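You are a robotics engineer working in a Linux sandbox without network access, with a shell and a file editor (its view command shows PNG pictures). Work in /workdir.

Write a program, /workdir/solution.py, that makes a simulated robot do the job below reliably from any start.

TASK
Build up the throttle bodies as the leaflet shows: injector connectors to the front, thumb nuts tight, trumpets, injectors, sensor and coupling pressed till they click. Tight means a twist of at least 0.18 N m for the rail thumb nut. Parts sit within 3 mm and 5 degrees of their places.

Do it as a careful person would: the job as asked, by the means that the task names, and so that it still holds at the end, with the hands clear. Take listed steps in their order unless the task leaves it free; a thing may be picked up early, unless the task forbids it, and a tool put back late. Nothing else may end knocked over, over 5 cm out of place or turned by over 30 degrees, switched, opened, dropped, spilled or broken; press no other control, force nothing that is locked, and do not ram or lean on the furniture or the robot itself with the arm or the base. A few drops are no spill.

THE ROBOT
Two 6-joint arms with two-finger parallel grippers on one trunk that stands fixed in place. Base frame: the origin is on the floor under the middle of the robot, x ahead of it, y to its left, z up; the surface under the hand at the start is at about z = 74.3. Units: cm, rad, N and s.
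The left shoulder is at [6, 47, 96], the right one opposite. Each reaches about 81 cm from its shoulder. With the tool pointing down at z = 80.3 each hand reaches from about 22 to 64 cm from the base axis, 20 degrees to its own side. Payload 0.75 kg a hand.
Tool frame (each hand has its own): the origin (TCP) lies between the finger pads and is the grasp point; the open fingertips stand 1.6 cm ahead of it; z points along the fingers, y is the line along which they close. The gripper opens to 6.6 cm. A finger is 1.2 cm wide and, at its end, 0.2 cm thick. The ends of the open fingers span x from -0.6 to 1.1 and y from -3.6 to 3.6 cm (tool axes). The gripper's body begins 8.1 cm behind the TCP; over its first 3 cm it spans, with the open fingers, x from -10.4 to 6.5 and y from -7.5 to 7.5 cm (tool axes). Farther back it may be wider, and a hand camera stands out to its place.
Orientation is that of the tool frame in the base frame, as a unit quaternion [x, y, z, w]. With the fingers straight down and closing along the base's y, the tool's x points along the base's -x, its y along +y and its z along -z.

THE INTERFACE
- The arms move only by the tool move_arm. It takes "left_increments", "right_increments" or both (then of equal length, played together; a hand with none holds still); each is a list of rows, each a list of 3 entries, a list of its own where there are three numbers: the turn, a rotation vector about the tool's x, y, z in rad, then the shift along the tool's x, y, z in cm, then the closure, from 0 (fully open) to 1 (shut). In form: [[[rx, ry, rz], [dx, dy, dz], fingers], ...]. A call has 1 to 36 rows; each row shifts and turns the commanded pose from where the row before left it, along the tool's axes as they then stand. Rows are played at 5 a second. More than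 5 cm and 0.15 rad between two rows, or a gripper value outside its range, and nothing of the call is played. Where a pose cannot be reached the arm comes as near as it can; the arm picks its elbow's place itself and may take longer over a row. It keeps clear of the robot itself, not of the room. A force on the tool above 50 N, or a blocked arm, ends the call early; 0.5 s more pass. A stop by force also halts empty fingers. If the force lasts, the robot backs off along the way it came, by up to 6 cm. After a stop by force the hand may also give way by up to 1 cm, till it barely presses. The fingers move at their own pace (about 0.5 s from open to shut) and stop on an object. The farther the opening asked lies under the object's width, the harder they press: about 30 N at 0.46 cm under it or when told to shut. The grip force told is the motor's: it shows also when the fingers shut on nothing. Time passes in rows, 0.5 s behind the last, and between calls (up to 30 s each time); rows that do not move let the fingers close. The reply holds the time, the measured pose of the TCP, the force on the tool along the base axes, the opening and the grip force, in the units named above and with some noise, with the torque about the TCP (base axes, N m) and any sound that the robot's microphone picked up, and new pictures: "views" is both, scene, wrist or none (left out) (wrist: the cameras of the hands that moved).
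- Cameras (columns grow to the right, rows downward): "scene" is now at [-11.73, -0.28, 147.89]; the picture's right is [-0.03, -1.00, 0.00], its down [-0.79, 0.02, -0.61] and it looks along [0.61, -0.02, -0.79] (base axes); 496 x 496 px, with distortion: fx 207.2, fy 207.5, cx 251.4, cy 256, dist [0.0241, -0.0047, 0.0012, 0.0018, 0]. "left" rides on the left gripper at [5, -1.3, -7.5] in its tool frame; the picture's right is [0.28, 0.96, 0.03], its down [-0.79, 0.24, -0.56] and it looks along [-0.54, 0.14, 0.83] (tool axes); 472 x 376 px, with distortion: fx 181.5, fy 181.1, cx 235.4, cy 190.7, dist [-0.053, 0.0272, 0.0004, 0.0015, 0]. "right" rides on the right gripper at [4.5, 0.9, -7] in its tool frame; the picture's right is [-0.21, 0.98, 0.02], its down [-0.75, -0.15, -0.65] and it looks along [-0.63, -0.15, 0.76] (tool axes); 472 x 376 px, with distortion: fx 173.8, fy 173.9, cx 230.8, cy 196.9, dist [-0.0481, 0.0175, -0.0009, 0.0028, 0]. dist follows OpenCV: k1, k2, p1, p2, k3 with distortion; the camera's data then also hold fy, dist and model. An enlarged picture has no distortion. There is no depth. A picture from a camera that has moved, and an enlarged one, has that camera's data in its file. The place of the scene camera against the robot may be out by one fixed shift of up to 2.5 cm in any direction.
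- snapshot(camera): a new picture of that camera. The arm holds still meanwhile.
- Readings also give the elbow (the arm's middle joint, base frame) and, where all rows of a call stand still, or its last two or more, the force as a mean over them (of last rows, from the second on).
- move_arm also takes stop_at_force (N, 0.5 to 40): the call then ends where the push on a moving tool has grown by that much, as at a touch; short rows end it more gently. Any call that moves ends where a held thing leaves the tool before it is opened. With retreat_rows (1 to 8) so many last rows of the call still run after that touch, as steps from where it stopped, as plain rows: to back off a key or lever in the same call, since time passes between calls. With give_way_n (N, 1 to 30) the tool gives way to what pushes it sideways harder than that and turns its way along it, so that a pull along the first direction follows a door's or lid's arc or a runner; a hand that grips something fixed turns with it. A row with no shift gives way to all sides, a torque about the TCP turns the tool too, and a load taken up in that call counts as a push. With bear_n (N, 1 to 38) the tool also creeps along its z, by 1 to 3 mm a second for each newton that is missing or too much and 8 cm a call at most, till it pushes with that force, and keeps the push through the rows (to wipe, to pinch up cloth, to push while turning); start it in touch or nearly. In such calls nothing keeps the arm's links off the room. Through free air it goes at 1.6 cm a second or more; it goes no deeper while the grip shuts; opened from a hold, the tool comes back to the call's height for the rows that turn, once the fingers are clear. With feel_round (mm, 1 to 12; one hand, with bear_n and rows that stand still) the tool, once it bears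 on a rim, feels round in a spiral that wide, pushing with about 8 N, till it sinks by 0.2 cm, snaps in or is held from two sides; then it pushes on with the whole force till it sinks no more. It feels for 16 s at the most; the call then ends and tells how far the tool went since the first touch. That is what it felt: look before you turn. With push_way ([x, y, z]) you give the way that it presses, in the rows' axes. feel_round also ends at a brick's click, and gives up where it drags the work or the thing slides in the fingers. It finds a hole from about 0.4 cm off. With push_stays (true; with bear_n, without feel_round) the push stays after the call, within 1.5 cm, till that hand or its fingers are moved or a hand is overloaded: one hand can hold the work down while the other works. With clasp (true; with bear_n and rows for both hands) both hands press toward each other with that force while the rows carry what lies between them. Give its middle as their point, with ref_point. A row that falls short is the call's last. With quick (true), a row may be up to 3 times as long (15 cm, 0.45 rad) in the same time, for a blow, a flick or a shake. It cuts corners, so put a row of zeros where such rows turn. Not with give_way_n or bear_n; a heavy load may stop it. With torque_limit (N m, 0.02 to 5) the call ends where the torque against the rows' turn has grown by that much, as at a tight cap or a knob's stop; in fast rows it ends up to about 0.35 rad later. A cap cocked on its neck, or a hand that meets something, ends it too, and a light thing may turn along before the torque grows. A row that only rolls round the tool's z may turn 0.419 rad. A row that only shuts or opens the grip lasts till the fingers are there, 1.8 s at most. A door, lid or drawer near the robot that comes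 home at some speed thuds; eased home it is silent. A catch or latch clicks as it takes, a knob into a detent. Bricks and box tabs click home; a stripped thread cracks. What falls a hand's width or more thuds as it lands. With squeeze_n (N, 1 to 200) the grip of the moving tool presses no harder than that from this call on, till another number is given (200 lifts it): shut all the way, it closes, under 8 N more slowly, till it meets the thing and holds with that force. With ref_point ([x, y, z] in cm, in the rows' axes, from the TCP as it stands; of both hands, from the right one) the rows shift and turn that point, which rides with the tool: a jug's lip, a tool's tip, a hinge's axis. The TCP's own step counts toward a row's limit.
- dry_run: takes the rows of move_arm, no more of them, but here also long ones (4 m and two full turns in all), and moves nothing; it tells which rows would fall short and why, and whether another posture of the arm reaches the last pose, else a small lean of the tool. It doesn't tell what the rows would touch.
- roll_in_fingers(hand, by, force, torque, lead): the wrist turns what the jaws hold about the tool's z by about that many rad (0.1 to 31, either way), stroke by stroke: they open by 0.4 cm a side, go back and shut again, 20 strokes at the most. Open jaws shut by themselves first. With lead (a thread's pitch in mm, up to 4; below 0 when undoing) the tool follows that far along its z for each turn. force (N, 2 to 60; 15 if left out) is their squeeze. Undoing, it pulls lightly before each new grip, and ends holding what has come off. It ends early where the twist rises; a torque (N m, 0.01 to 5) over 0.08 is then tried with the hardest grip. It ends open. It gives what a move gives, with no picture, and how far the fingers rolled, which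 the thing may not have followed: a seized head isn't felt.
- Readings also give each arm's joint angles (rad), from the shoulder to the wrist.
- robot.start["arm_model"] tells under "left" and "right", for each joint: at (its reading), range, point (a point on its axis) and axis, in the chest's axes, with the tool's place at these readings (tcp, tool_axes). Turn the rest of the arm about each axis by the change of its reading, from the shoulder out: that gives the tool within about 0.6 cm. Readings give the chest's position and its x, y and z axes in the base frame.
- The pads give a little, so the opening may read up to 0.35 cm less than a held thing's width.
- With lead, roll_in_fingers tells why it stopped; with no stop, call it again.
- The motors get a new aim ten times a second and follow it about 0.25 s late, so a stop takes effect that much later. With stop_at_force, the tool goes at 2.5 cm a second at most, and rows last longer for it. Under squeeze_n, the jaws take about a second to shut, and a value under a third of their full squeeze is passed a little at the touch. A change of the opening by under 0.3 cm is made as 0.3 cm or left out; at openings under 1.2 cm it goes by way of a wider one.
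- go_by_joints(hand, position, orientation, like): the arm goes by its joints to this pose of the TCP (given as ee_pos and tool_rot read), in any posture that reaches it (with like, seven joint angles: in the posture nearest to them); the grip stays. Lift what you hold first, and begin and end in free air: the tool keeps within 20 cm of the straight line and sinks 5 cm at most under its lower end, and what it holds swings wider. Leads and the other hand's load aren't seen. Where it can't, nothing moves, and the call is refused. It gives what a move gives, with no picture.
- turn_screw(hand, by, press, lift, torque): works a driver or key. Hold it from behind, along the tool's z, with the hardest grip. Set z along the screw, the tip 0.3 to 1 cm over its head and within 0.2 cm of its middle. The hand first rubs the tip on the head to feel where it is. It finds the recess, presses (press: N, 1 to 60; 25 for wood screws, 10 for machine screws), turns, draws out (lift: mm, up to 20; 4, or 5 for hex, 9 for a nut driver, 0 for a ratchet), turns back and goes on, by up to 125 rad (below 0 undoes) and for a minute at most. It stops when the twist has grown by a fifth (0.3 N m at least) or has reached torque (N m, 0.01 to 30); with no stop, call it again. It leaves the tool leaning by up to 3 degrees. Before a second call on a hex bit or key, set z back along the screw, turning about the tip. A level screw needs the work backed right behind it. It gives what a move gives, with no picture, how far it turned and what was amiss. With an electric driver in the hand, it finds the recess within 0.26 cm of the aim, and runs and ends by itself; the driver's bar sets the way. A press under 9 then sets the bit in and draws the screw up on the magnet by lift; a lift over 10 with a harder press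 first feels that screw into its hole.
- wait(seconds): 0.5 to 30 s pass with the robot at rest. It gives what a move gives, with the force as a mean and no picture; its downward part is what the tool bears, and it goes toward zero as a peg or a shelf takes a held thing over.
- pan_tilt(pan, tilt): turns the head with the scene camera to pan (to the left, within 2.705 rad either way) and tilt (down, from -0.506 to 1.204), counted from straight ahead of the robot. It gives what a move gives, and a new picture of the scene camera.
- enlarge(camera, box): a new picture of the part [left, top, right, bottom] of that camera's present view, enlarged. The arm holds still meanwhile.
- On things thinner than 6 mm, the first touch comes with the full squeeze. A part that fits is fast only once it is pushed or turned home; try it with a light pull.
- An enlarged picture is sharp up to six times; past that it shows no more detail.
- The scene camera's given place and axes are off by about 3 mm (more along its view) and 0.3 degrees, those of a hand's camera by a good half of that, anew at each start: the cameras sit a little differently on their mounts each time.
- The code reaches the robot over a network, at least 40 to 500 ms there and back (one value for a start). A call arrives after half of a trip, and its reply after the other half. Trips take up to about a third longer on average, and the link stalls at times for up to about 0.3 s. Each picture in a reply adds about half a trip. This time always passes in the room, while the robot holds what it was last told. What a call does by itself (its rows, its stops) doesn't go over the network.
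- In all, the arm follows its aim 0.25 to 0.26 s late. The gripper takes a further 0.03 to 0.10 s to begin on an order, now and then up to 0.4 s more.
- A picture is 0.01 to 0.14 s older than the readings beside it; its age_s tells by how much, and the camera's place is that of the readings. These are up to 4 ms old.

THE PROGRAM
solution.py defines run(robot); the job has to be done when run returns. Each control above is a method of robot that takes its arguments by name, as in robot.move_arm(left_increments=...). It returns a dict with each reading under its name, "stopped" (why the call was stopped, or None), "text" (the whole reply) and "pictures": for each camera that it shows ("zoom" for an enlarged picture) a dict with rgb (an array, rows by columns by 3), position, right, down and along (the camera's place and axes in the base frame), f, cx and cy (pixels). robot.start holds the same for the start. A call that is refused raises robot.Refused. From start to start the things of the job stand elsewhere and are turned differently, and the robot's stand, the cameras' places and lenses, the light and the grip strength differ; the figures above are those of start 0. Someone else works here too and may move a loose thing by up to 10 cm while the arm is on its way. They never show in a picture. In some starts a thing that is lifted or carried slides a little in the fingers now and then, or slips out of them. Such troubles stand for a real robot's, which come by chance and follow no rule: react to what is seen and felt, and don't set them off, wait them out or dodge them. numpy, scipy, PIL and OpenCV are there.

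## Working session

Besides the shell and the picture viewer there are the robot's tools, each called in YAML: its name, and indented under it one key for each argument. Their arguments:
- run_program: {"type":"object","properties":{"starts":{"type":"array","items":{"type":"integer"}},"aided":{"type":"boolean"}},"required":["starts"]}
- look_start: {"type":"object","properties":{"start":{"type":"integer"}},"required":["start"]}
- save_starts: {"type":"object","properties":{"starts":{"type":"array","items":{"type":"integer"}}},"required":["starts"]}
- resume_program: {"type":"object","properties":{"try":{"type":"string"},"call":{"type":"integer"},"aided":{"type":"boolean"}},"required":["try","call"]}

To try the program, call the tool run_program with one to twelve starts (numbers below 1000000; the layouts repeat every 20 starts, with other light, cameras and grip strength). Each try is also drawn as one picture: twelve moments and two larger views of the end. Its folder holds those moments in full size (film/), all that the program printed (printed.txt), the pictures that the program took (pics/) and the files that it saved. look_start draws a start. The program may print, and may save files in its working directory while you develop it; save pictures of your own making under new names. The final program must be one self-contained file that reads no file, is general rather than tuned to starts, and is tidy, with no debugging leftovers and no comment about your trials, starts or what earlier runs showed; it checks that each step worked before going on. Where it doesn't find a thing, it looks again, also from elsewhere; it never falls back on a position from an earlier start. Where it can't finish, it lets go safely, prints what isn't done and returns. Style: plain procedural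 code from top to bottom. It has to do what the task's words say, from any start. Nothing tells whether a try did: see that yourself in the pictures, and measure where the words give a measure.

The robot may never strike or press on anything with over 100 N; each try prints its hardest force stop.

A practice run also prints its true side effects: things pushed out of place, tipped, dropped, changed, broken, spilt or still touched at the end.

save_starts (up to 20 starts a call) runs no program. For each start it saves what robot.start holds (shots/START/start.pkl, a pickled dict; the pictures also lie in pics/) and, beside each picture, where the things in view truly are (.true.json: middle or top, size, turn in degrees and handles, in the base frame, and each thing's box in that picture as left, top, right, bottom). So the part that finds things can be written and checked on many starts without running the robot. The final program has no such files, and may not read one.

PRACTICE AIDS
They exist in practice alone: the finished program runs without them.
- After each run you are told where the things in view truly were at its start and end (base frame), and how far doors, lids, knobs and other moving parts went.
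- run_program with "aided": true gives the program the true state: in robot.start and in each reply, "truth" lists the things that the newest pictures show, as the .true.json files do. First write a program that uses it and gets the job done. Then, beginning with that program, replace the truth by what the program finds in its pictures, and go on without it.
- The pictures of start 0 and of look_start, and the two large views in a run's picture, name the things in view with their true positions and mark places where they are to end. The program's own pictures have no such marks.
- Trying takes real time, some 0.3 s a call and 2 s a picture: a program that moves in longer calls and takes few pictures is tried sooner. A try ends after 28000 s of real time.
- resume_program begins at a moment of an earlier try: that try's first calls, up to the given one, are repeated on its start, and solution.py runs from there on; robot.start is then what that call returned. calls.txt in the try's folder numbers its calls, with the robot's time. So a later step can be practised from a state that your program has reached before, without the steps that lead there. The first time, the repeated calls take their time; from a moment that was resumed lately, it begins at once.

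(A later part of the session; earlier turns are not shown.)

```bash
cd /workdir && cat src/c_vision.py src/d_arms.py
```

```text
# ---------------------------------------------------------------- pictures

HUES = {'r': (2, 12), 'o': (19, 11), 'a': (31, 17), 'y': (44, 14), 'g': (130, 40), 'b': (220, 25)}
SURE = 0.52


def given_pose(picture):
    """A camera's pose as the robot reports it."""
    axes = Rotation.from_matrix(np.c_[picture['right'], picture['down'], picture['along']])
    return frame(axes.as_matrix(), picture['position'])


def camera_pose(camera, given, errors):
    """Where a camera truly is, by the calibrated errors."""
    if camera == 'scene':
        return given @ turn(*errors)
    mount = job.arms[camera].mount
    joints = inverse_kinematics(camera, given @ inverse(mount))
    return true_pose(camera, joints, errors) @ nudge(errors[16:], mount[:3, 3]) @ mount


def zoom(camera, point=None, radius=None, window=None):
    """An enlarged picture of the ball round a point, or of a window of the camera's view."""
    lens = job.lenses[camera]
    if window is None:
        given = given_pose(lens) if camera == 'scene' else read_pose(camera) @ job.arms[camera].mount
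        ray = apply(inverse(camera_pose(camera, given, job.errors[camera])), point)
        depth, size = max(ray[2], 1.0), np.array(lens['rgb'].shape[1::-1])
        half = size / 2 * np.clip(2 * lens['f'] * radius * norm(ray) / depth ** 2 / size[1], 1 / 6, 1)
        flat = ray[:2] / depth
        middle = (lens['cx'], lens['cy']) + lens['f'] * flat * (1 + lens.get('dist', [0])[0] * min(flat @ flat, 1))
        middle = np.clip(middle, half, size - half)
        window = np.r_[middle - half, middle + half]
    shot = job.robot.enlarge(camera=camera, box=[float(v) for v in window])['pictures']['zoom']
    given = given_pose(shot)
    return Record(camera=camera, rgb=shot['rgb'], f=shot['f'], middle=np.array([shot['cx'], shot['cy']]), given=given,
                  pose=camera_pose(camera, given, job.errors[camera]), maps={}, screens=[])


def project(picture, points):
    rays = apply(inverse(picture.pose), points)
    return picture.middle + picture.f * rays[..., :2] / np.maximum(rays[..., 2:], 1e-3)


def sight(picture, pixels):
    """The world directions of pixels."""
    flat = (np.asarray(pixels) - picture.middle) / picture.f
    return unit(flat @ picture.pose[:3, :2].T + picture.pose[:3, 2])


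def at_height(picture, pixels, height):
    rays, eye = sight(picture, pixels), picture.pose[:3, 3]
    return eye + rays * (height - eye[2]) / np.minimum(rays[..., 2:], -1e-3)


def at_pixels(image, pixels):
    return image[tuple(pixels.round().astype(int).T[::-1])]


def gradients(picture):
    if 'gradients' not in picture.maps:
        image = np.log(cv2.GaussianBlur(picture.rgb.astype(np.float32), (0, 0), 1.0) + 30)
        picture.maps['gradients'] = [cv2.Sobel(image, cv2.CV_32F, k, 1 - k, scale=1 / 8) for k in (1, 0)]
    return picture.maps['gradients']


def edge_maps(picture):
    """For eight directions, how well each pixel suits an edge with that normal."""
    if 'edges' not in picture.maps:
        gx, gy = gradients(picture)
        xx, xy, yy = (gx * gx).sum(2), (gx * gy).sum(2), (gy * gy).sum(2)
        across = [np.sqrt(abs(c * c * xx + 2 * c * s * xy + s * s * yy))
                  for c, s in ((float(np.cos(a)), float(np.sin(a))) for a in np.arange(8) * np.pi / 8)]
        maps = []
        for k in range(8):
            strength = np.maximum(across[k] - 1.5 * across[k - 4] - 0.01, 0)
            strength = cv2.GaussianBlur(strength / (strength + 0.05), (0, 0), 2.0)
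            maps.append(strength - 0.7 * cv2.blur(strength, (25, 25)))
        picture.maps['edges'] = maps
    return picture.maps['edges']


def colour_maps(picture):
    """How surely each pixel has each of the telling colours."""
    if 'colours' not in picture.maps:
        image = cv2.GaussianBlur((picture.rgb / job.greys[picture.camera]).astype(np.float32), (0, 0), 0.8)
        hue, saturation, value = cv2.split(cv2.cvtColor(image, cv2.COLOR_RGB2HSV))
        vivid = np.clip((saturation * value / (value + 0.15) - 0.12) / 0.15, 0, 1)
        maps = {colour: vivid * np.clip(3 - 2 * abs((hue - middle + 180) % 360 - 180) / width, 0, 1)
                for colour, (middle, width) in HUES.items()}
        dark = np.clip((0.6 - value) / 0.15, 0, 1)
        picture.maps['colours'] = dict(maps, k=dark * (1 - vivid), s=(1 - dark) * (1 - vivid))
    return picture.maps['colours']


def in_view(picture, shape, pose, points):
    """Which points of a shape show: in the picture, and behind neither the shape nor one of the picture's screens."""
    world, eye = apply(pose, points), picture.pose[:3, 3]
    pixels = project(picture, world)
    shown = ((pixels > 2) & (pixels < np.array(picture.rgb.shape[1::-1]) - 3)).all(1)
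    for body, place in [(shape, pose)] + picture.screens:
        near = shown & (norm(np.cross(unit(world - eye), apply(place, body.centre) - eye), axis=1) < body.radius)
        if near.any():
            back = inverse(place)
            shown[near] = ~hidden(body, apply(back, world[near]), apply(back, eye))
    return shown


def plainness(picture, shape, pose):
    """1 for a shape in plain view, less for one of which little shows."""
    return min(1, 0.4 + 2.5 * in_view(picture, shape, pose, shape.skin[::len(shape.skin) // 400 * 2 + 1]).mean())


def edge_samples(picture, shape, pose, spacing=4):
    """World points, pixels and pixel normals of the edges that a shape should show."""
    eye = apply(inverse(pose), picture.pose[:3, 3])
    pixel = norm(eye - shape.centre) / picture.f
    points, tangents = contour(shape, eye, max(1, round(3 * spacing * pixel / shape.mesh)))
    shown = in_view(picture, shape, pose, points)
    world = apply(pose, points[shown])
    pixels = project(picture, world)
    run = project(picture, apply(pose, (points + pixel * tangents)[shown])) - pixels
    keep = norm(run, axis=1) > 0.25
    return world[keep], pixels[keep], unit(run[keep, ::-1] * (1, -1))


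def nearest_edges(picture, pixels, normals, reach):
    """How far along each normal the likeliest edge lies, and its weight."""
    steps = np.arange(-reach, reach + 0.1, 0.5)
    x, y = ((pixels[:, k, None] + steps * normals[:, k, None]).astype(np.float32) for k in (0, 1))
    gx, gy = (cv2.remap(g, x, y, cv2.INTER_CUBIC) for g in gradients(picture))
    nx, ny = normals.T[:, :, None, None]
    across, along = norm(gx * nx + gy * ny, axis=2), norm(gx * ny - gy * nx, axis=2)
    left, mid, right = across[:, :-2], across[:, 1:-1], across[:, 2:]
    weight = ((mid >= left) & (mid > right) & (mid > 0.025) & (along[:, 1:-1] < 0.5 * mid)) * mid / (mid + 0.08)
    offset = steps[1:-1] + 0.25 * np.clip((left - right) / np.minimum(left - 2 * mid + right, -1e-9), -1, 1)
    best = np.arange(len(pixels)), (weight * np.exp(-0.5 * (offset / (0.6 * reach)) ** 2)).argmax(1)
    return offset[best], weight[best]


def fit(pictures, shape, pose, spread, axes=np.eye(3), expected=None, reaches=(8, 6, 4, 3, 2, 2)):
    """Fits a pose to the edges in pictures. The spread tells how far it may shift along and turn about the axes.

    Gives the pose, the share of its edges that were found, and the information on a nudge about the shape's centre.
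    """
    expected = pose if expected is None else expected
    both = np.kron(np.eye(2), axes)
    prior = both @ np.diag(1 / np.square(spread)) @ both.T
    for reach in reaches:
        pivot = apply(pose, shape.centre)
        rows = []
        for picture in pictures:
            world, pixels, normals = edge_samples(picture, shape, pose)
            if len(world):
                slopes = [((project(picture, apply(nudge(step, pivot), world)) - pixels) * normals).sum(1) / 1e-4
                          for step in 1e-4 * np.eye(6)]
                rows.append(np.array([*slopes, *nearest_edges(picture, pixels, normals, reach)]))
        if not rows:
            return pose, 0.0, prior
        rows = np.hstack(rows)
        slopes, offsets, step = rows[:6], rows[6], np.zeros(6)
        pull = prior @ step_of(expected @ inverse(pose), pivot)
        for width in (0.5, 0.5, 0.25, 0.25, 0.25):
            weights = 0.3 * rows[7] / (1 + ((offsets - step @ slopes) / (width * reach)) ** 2) ** 2
            information = (slopes * weights) @ slopes.T + prior
            step = np.linalg.solve(information, slopes @ (weights * offsets) + pull)
        pose = nudge(step, pivot) @ pose
    return pose, np.mean((rows[7] > 0) & (abs(offsets - step @ slopes) < reaches[-1] / 2)), information


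def best_shift(layers, reach, stride):
    """The pixel shift at which points collect most from their maps; a layer is (map, pixels, weight)."""
    reach = int(reach / stride + 1) * stride
    total = np.zeros((2 * reach // stride + 1,) * 2, np.float32)
    for image, pixels, weight in layers:
        if len(pixels):
            padded = cv2.copyMakeBorder(image, reach, reach, reach, reach, cv2.BORDER_CONSTANT)
            total += weight * sum(padded[v:v + 2 * reach + 1:stride, u:u + 2 * reach + 1:stride]
                                  for u, v in pixels.round().astype(int))
    return np.array(np.unravel_index(total.argmax(), total.shape))[::-1] * stride - reach, total.max()


def edge_layers(picture, shape, pose, spacing):
    _, pixels, normals = edge_samples(picture, shape, pose, spacing)
    ways = np.round(bearing(normals.T) / (np.pi / 8)) % 8
    return [(image, pixels[ways == k], 1 / (len(pixels) + 5)) for k, image in enumerate(edge_maps(picture))]


def colour_layers(picture, shape, pose):
    maps = colour_maps(picture)
    picks = np.flatnonzero(np.isin(shape.colours, list(maps)))
    picks = picks[::len(picks) // 400 * 2 + 1]
    picks = picks[in_view(picture, shape, pose, shape.skin[picks])]
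    pixels = [project(picture, apply(pose, shape.skin[picks[shape.colours[picks] == colour]])) for colour in maps]
    total = sum(np.sqrt(len(some)) for some in pixels) + 0.5
    return [(image, some, 1 / total / np.sqrt(len(some))) for image, some in zip(maps.values(), pixels) if len(some)]


def swing(picture, point, pixels):
    """The turn about the camera that moves a point's image by so many pixels."""
    eye = picture.pose[:3, 3]
    axis = np.cross(unit(point - eye), sight(picture, project(picture, point) + pixels))
    return nudge(np.r_[0, 0, 0, axis], eye)


def rubber(picture, place):
    """The patches of the rings' colour round a place, each as points a millimetre apart on its level.

    They have to be redder than what shows at the place itself, which may be the brass of a bore.
    """
    points = place + np.mgrid[-7:7:0.1, -7:7:0.1, 0:1].T[0]
    pixels = project(picture, points).astype(np.float32)
    colours = cv2.remap(picture.rgb, pixels, None, cv2.INTER_LINEAR) / job.greys[picture.camera]
    redness = colours[..., 0] / (colours[..., 1] + 0.02)
    least = 1.25 * min(np.median(redness[norm(points - place, axis=2) < 1.4]), 1.4)
    orange = cv2.remap(colour_maps(picture)['o'], pixels, None, cv2.INTER_LINEAR)
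    mask = ((orange > 0.5) & (redness > least)).astype(np.uint8)
    count, labels = cv2.connectedComponents(cv2.dilate(cv2.erode(mask, np.ones((3, 3))), np.ones((7, 7))))
    return [points[mask * labels == label] for label in range(1, count)]


def match_limp(picture, place, reach):
    """Looks for a ring that is out of round, as a hollow patch of its colour and size; gives its place, or None."""
    for points in sorted(rubber(picture, place + 0.4 * UP), key=lambda points: norm(points.mean(0) - place)):
        middle, sides, _ = cv2.minAreaRect(points[:, :2].astype(np.float32))
        hollow = 400 < len(points) < 68 * np.prod(sides)
        if hollow and 4 < max(sides) < 7.5 and min(sides) > 2 and norm(middle - place[:2]) < reach:
            return np.r_[middle, place[2]]
    return None


def top_is_marked(picture, pose):
    """The rail's square bar fits on any side; tells whether the nipple or a hole breaks the red of the upper one."""
    bar = make_shape([], PLANS['rail'][1], job.scale, 2)
    line = (np.linspace((-12, 0, 1), (12, 0, 1), 240) + 1.02 * pose[2, :3].round()) * job.scale
    pixels = project(picture, apply(pose, line[in_view(picture, bar, pose, line)]))
    red, green, _ = (at_pixels(cv2.blur(picture.rgb, (2, 2)), pixels) / job.greys[picture.camera]).T
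    redness = (red - green) / (red + green + 0.1)
    around = np.minimum(np.maximum.accumulate(redness), np.maximum.accumulate(redness[::-1])[::-1])
    return np.any((around > 0.35) & (redness < 0.72 * around))


def best_fit(picture, shape, guesses, reach, spread, axes):
    """Slides each guessed pose to where it suits best, and fits the first and the likeliest others."""
    starts, results = [], []
    for guess in guesses:
        centre = apply(guess, shape.centre)
        size = picture.f / norm(centre - picture.pose[:3, 3])
        layers = edge_layers(picture, shape, guess, np.clip(shape.radius * size / 12, 2, 8))
        layers += [(image, pixels, weight / 3) for image, pixels, weight in colour_layers(picture, shape, guess)]
        pixels, score = best_shift(layers, reach * size, 2)
        pose = shift(*(apply(swing(picture, centre, pixels), centre) - centre)) @ guess
        starts.append((score * plainness(picture, shape, pose), guess, pose))
    starts[1:] = sorted(starts[1:], key=lambda start: -start[0] * (1.1 if start[1][2, 2] > 0.9 else 1))
    passes = [np.round(np.geomspace(np.clip(shape.radius * size / 9, 4, 12), 3, 7))]
    if shape is shape_of('bank'):
        passes.append((20, 16, 12, 10, 8, 6, 5, 4, 3))
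    for _, guess, pose in starts[:5]:
        for reaches in passes:
            pose, found, _ = fit([picture], shape, pose, spread, axes, guess, reaches)
            score = np.sqrt(found * sum(weight * at_pixels(image, pixels).sum()
                                        for image, pixels, weight in colour_layers(picture, shape, pose)))
            results.append((pose, score))
    return max(results, key=lambda result: result[1] * (1.1 if result[0][2, 2] > 0.9 else 1))


def match(picture, kind, guesses, reach, spread, axes=np.eye(3)):
    """Looks for a thing within so many cm of some guessed poses; gives the best pose and a score from 0 to 1."""
    pose, score = best_fit(picture, shape_of(kind), guesses, reach, spread, axes)
    if kind == 'injector' and picture.camera in HANDS:
        spins = [pose @ turn(z=spin * DEG) for spin in sorted(range(-48, 49, 8), key=abs)]
        spun, better = best_fit(picture, shape_of(kind), spins, 0.3, spread, axes)
        if better > score + 0.065 or abs(bearing((inverse(pose) @ spun)[:, 0])) < 12 * DEG:
            pose, score = spun, better
    if kind == 'rail' and top_is_marked(picture, pose) != (pose[2, 2] > 0.7):
        others = [guess for guess in guesses if abs(guess[2, 2] - pose[2, 2]) > 0.9]
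        if others:
            pose, score = best_fit(picture, shape_of(kind), others, reach, spread, axes)
    if kind == 'ring' and score < SURE + 0.13:
        place = match_limp(picture, guesses[0][:3, 3], reach + 1)
        if place is not None:
            pose, score = frame(guesses[0][:3, :3], place), SURE + 0.13
    return pose, score


# ---------------------------------------------------------------- arms

SHOULDERS = {'left': np.array([6, 47, 96.0]), 'right': np.array([6, -47, 96.0])}
LINKS = ((2, (0, 0, 0)), (1, (6, 0, 30)), (1, (20, 0, 0)), (0, (10, 0, 0)), (1, (10.5, 0, 0)), (0, (9.5, 0, 0)))
UPPER_ARM, FOREARM, HAND_LENGTH, STRETCH = np.hypot(6, 30), 30.0, 20.0, 59.3
LOWEST = np.array([-2.0, -0.9, 0.58, -2.6, 0.3, -2.85])
HIGHEST = np.array([2.0, 1.19, 2.6, 2.6, 2.05, 2.85])
STIFFNESS = np.array([180, 150, 250, 80, 110, 20.0])
OPEN, FINGERTIP = 6.6, np.array([0.3, 0, 1.616])


def forward_kinematics(hand, joints):
    """The tool's pose, and each joint's axis and place."""
    pose, axes, places = shift(*SHOULDERS[hand]), [], []
    for (axis, link), angle in zip(LINKS, joints - (0, 0, np.pi / 2, 0, 0, 0)):
        axes.append(pose[:3, axis])
        places.append(pose[:3, 3])
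        pose = pose @ turn(*np.eye(3)[axis] * angle) @ shift(*link)
    return pose @ turn(y=np.pi / 2), np.array(axes), np.array(places)


def inverse_kinematics(hand, pose):
    wrist = apply(pose, (0, 0, -HAND_LENGTH)) - SHOULDERS[hand]
    span, waist = min(norm(wrist), UPPER_ARM + FOREARM - 0.01), bearing(wrist)
    rise = np.arctan2(wrist[2], norm(wrist[:2]))
    upper = rise + np.arccos((span ** 2 + UPPER_ARM ** 2 - FOREARM ** 2) / (2 * span * UPPER_ARM))
    fore = rise - np.arccos((span ** 2 + FOREARM ** 2 - UPPER_ARM ** 2) / (2 * span * FOREARM))
    lift = np.arctan2(30, 6) - upper
    rest = turn(y=fore) @ turn(z=-waist) @ pose @ turn(y=-np.pi / 2)
    return np.array([waist, lift, np.pi / 2 - fore - lift, np.arctan2(rest[1, 0], -rest[2, 0]),
                     np.arccos(np.clip(rest[0, 0], -1, 1)), np.arctan2(rest[0, 1], rest[0, 2])])


def gravity_load(hand, joints):
    """The torque of the arm's own weight on each joint, in N m."""
    tool, axes, places = forward_kinematics(hand, joints)
    centres = np.vstack([(places[:-1] + places[1:]) / 2, apply(tool, (-1.5, 0, -10))])
    weights = np.triu(np.ones((6, 6))) * (0, 0.09, 0.031, 0.04, 0.012, 0.059)
    levers = weights @ centres - weights.sum(1)[:, None] * places
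    return levers[:, 0] * axes[:, 1] - levers[:, 1] * axes[:, 0]


def true_pose(hand, joints, errors):
    """Where the tool truly is at these readings: with the joints' offsets and sag, and the misfit of the arm's foot."""
    sag = np.r_[0, errors[6:10], 0] * gravity_load(hand, joints)
    return nudge(errors[10:16], SHOULDERS[hand]) @ forward_kinematics(hand, joints + errors[:6] + sag)[0]


def joints_for(hand, pose):
    """The readings at which the tool truly has this pose."""
    errors = job.errors[hand]
    joints = inverse_kinematics(hand, inverse(nudge(errors[10:16], SHOULDERS[hand])) @ pose) - errors[:6]
    return joints - np.r_[0, errors[6:10], 0] * gravity_load(hand, joints)


def shoulder(hand):
    """Where a shoulder truly is."""
    return SHOULDERS[hand] + job.errors[hand][10:13]


def nearest_hand(point, hands=HANDS):
    return min(hands, key=lambda hand: norm(shoulder(hand)[:2] - point[:2]))


def reachable(hand, pose):
    if not 20 < norm(apply(pose, (0, 0, -HAND_LENGTH)) - shoulder(hand)) < STRETCH:
        return False
    joints = joints_for(hand, pose)
    return bool((joints > LOWEST).all() and (joints < HIGHEST).all())


def read_pose(hand):
    return frame(Rotation.from_quat(job.reply[hand + '_tool_rot']).as_matrix(), job.reply[hand + '_ee_pos'])


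def read_joints(hand):
    """The joint angles that best suit the readings of the tool's pose and of the elbow's place."""
    pose = read_pose(hand)
    joints = inverse_kinematics(hand, pose)
    _, axes, places = forward_kinematics(hand, joints)
    elbow = np.cross(axes, places[2] - places).T * (1, 1, 0, 0, 0, 0)
    slopes = np.vstack([jacobian(hand, joints, np.zeros(3)) * np.c_[[1, 1, 1, 5, 5, 5]], elbow])
    return joints + np.linalg.lstsq(slopes, np.r_[np.zeros(6), job.reply[hand + '_elbow'] - places[2]], rcond=None)[0]


def tool_pose(hand):
    return true_pose(hand, read_joints(hand), job.errors[hand])


def held_pose(hand):
    return tool_pose(hand) @ inverse(job.arms[hand].grasp)


def finger_gap(hand):
    return job.reply[hand + '_finger_gap']


def twist(hand):
    return job.reply[hand + '_torque'][2]


def jacobian(hand, joints, point):
    """How a point of the tool frame shifts and turns with each joint."""
    tool, axes, places = forward_kinematics(hand, joints)
    return np.r_[np.cross(axes, apply(tool, point) - places).T, axes.T]


def rows_for(hand, aims, pace):
    """The rows that lead the motors' aim through a list of joint angles, by at most so many cm a row."""
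    arm = job.arms[hand]
    rows, pose = [], forward_kinematics(hand, arm.aim)[0]
    for aim in aims:
        share, start = 0.0, arm.aim
        while share < 1:
            speed = jacobian(hand, arm.aim, np.zeros(3)) @ (aim - start)
            needed = max(norm(speed[:3]) / pace, norm(speed[3:]) / 0.12, abs(aim - start).max() / 0.15, 1e-6)
            share = min(1.0, share + (1 - share) / np.ceil(needed * (1 - share)) + 1e-9)
            arm.aim = start + share * (aim - start)
            last, pose = pose, forward_kinematics(hand, arm.aim)[0]
            step = step_of(inverse(last) @ pose)
            rows.append([step[3:].tolist(), step[:3].tolist(), arm.closure])
    return rows


def play(rows, **options):
    """Plays the rows of one hand or both, and listens for a part that clicks home or pops off."""
    count = max(map(len, rows.values()))
    rows = {hand: [[[0] * 3, [0] * 3, job.arms[hand].closure]] * (count - len(own)) + own for hand, own in rows.items()}
    for first in range(0, count, 36):
        job.reply = job.robot.move_arm(**{hand + '_increments': rows[hand][first:first + 36] for hand in rows},
                                       **options)
        heard = str(job.reply.get('heard'))
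        job.fastened = 'pop' not in heard and (job.fastened or 'snap' in heard or 'click' in heard)
        if job.reply['stopped'] or 'out of reach' in job.reply['text']:
            for hand in rows:
                job.arms[hand].aim = read_joints(hand)
            raise Trouble(f"a move was stopped: {job.reply['stopped'] or 'out of reach'}")


def command(hand, aims, pace=3.5, **options):
    play({hand: rows_for(hand, aims, pace)}, **options)


def lag_scale(hand, joints):
    """Sag and friction grow with a joint's load."""
    return 1 + abs(gravity_load(hand, joints))


def aims_for(hand, path):
    """Aims that lie ahead of a path of joint readings by what each joint has lately lagged in that direction."""
    arm = job.arms[hand]
    aims, last, arm.run = [], read_joints(hand), np.zeros(6)
    for joints in path:
        change = joints - last
        arm.run = np.where(change * arm.run > 0, arm.run + change, change)
        ways = np.where(abs(arm.run) > 0.002, arm.run > 0, arm.ways)
        if (ways != arm.ways)[1:3].any():
            aims.append(last + arm.lags[ways, range(6)] * lag_scale(hand, last))
        aims.append(joints + arm.lags[ways, range(6)] * lag_scale(hand, joints))
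        last, arm.ways = joints, ways
    return aims


def follow(hand, path, pace=3.5, **options):
    """Moves through joint readings in free air, and learns from how far the joints lag at the end."""
    arm, aims = job.arms[hand], aims_for(hand, path)
    command(hand, aims + aims[-1:], pace, **options)
    surprise = (arm.aim - read_joints(hand)) / lag_scale(hand, path[-1]) - arm.lags[arm.ways, range(6)]
    arm.lags[arm.ways, range(6)] += (abs(arm.run) > 0.015) * 0.3 * np.clip(surprise, -0.002, 0.002)
    arm.friction = abs(job.reply[hand + '_contact_force'][2])


def touching(hand):
    return job.reply[hand + '_contact_force'][2] > job.arms[hand].friction + 5


def relax(*hands):
    """Takes the strain off the arms."""
    rows = {}
    for hand in hands:
        arm, joints = job.arms[hand], read_joints(hand)
        rows[hand] = rows_for(hand, np.linspace(arm.aim, joints + arm.lags.mean(0) * lag_scale(hand, joints), 3), 4)
    play(rows)


def glide(hand, pose, pace=1.0, **options):
    """Moves the tool along a straight line."""
    start = tool_pose(hand)
    step = step_of(pose @ inverse(start), start[:3, 3])
    count = int(max(norm(step[:3]) / pace, norm(step[3:]) / 0.1)) + 1
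    path = [joints_for(hand, nudge(step * (k + 1) / count, start[:3, 3]) @ start) for k in range(count)]
    follow(hand, np.clip(path, LOWEST - 0.1, HIGHEST + 0.02), **options)


def fine_step(hand, joints, point, error):
    """The joint step that moves a point of the tool by an error while the elbow, which sticks, stays as it is."""
    weights = np.array([1, 1, 1, 2, 2, 2])
    slopes = jacobian(hand, joints, point) * weights[:, None] * (1, 1, 0, 1, 1, 1)
    return np.linalg.lstsq(slopes, error * weights, rcond=None)[0]


def backed_off(hand, pose, offset):
    """The pose at this offset from which fine steps lead to the given one."""
    joints = joints_for(hand, pose)
    return true_pose(hand, joints + fine_step(hand, joints, FINGERTIP, np.r_[offset, 0, 0, 0]), job.errors[hand])


def pose_error(hand, pose, point):
    tool = tool_pose(hand)
    return step_of(pose @ inverse(tool), apply(tool, point))


def creep(hand, pose, point=FINGERTIP, **options):
    """One fine step toward a pose. The shoulder's play is taken up where it turns round; a small rise is left out."""
    arm, joints, error = job.arms[hand], read_joints(hand), pose_error(hand, pose, point)
    error[2] *= not 0 < error[2] < 0.25
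    step, start = fine_step(hand, joints, point, error), arm.aim.copy()
    way = int(step[1] > 0)
    if abs(step[1]) > 0.001 and way != arm.ways[1]:
        start[1] = joints[1] + (0.9 * arm.lags[way, 1] + 0.1 * arm.lags[1 - way, 1]) * lag_scale(hand, joints)[1]
        arm.ways[1] = way
    count = int(norm(error[:3]) / 0.7) + 1
    command(hand, [start + step * min(k / count, 1) for k in range(count + 2)], **options)


def settle(hand, pose, point=FINGERTIP, within=0.05, slack=0.12):
    """Creeps until a point of the tool is within so many cm of its place sideways, and no higher than the slack."""
    for _ in range(8):
        error = pose_error(hand, pose, point)
        if touching(hand) or norm(error[:2]) < within and -slack < error[2] < slack + 0.25:
            break
        creep(hand, pose, point)


def set_fingers(hand, gap, squeeze=200):
    job.arms[hand].closure = float(np.clip(1 - gap / OPEN, 0, 1))
    command(hand, [job.arms[hand].aim] * 2, squeeze_n=squeeze)


def roll(hand, angle, step=0.4, **options):
    """Rolls the wrist alone."""
    count = int(abs(angle) / step) + 1
    job.arms[hand].aim = job.arms[hand].aim + (0, 0, 0, 0, 0, angle)
    play({hand: [[[0, 0, angle / count * (k < count)], [0, 0, 0], job.arms[hand].closure] for k in range(count + 2)]},
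         **options)


def anchor(hand):
    """In free air: gives the motors a known aim, from which the rows then count."""
    arm, joints = job.arms[hand], read_joints(hand)
    aim = joints + arm.lags.mean(0) * lag_scale(hand, joints)
    pose = forward_kinematics(hand, aim)[0]
    job.reply = job.robot.go_by_joints(hand=hand, position=pose[:3, 3].tolist(), like=job.reply[hand + '_joint angles'],
                                       orientation=Rotation.from_matrix(pose[:3, :3]).as_quat().tolist())
    arm.aim = aim


def pointing(way, lean=0.0, roll=0.0):
    """The tool's axes with the fingers leaning from straight down toward a bearing."""
    return turn(z=way) @ turn(y=np.pi - lean) @ turn(z=roll)


def rest_pose(hand):
    way = np.sign(SHOULDERS[hand][1]) * 20 * DEG
    return shift(*SHOULDERS[hand]) @ turn(z=way) @ shift(x=33, z=6) @ pointing(0)


def set_up(robot):
    """Starts the job's records."""
    vars(job).clear()
    vars(job).update(robot=robot, reply=robot.start, scale=0.97, table=74.3, shapes={}, lenses={}, greys={}, arms={},
                     things=[], bank=None, surveyed=None, middle=None, fastened=False, stuck=False, efforts=0,
                     shaken=False, errors={'scene': np.zeros(3), 'left': np.zeros(22), 'right': np.zeros(22)})
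    for hand in HANDS:
        job.lenses[hand] = robot.start['pictures'].get(hand) or robot.snapshot(camera=hand)['pictures'][hand]
        job.arms[hand] = Record(mount=inverse(read_pose(hand)) @ given_pose(job.lenses[hand]), aim=read_joints(hand),
                                closure=0.0, friction=5.0, ways=np.ones(6, int), load=None, grasp=None, offsets=[],
                                lags=np.array([[-2, -5.2, -3.4, -2, -1, -2], [2, -0.5, 0, 2, 1, 2]]) / 1000)


def clear_view():
    """Swings the arms out of the head camera's way and turns that to the table."""
    for hand in HANDS:
        anchor(hand)
        follow(hand, [joints_for(hand, rest_pose(hand))])
    job.lenses['scene'] = job.robot.pan_tilt(pan=0, tilt=0.88)['pictures']['scene']
    job.greys['scene'] = np.median(job.lenses['scene']['rgb'][200:300, 120:380], (0, 1))
```

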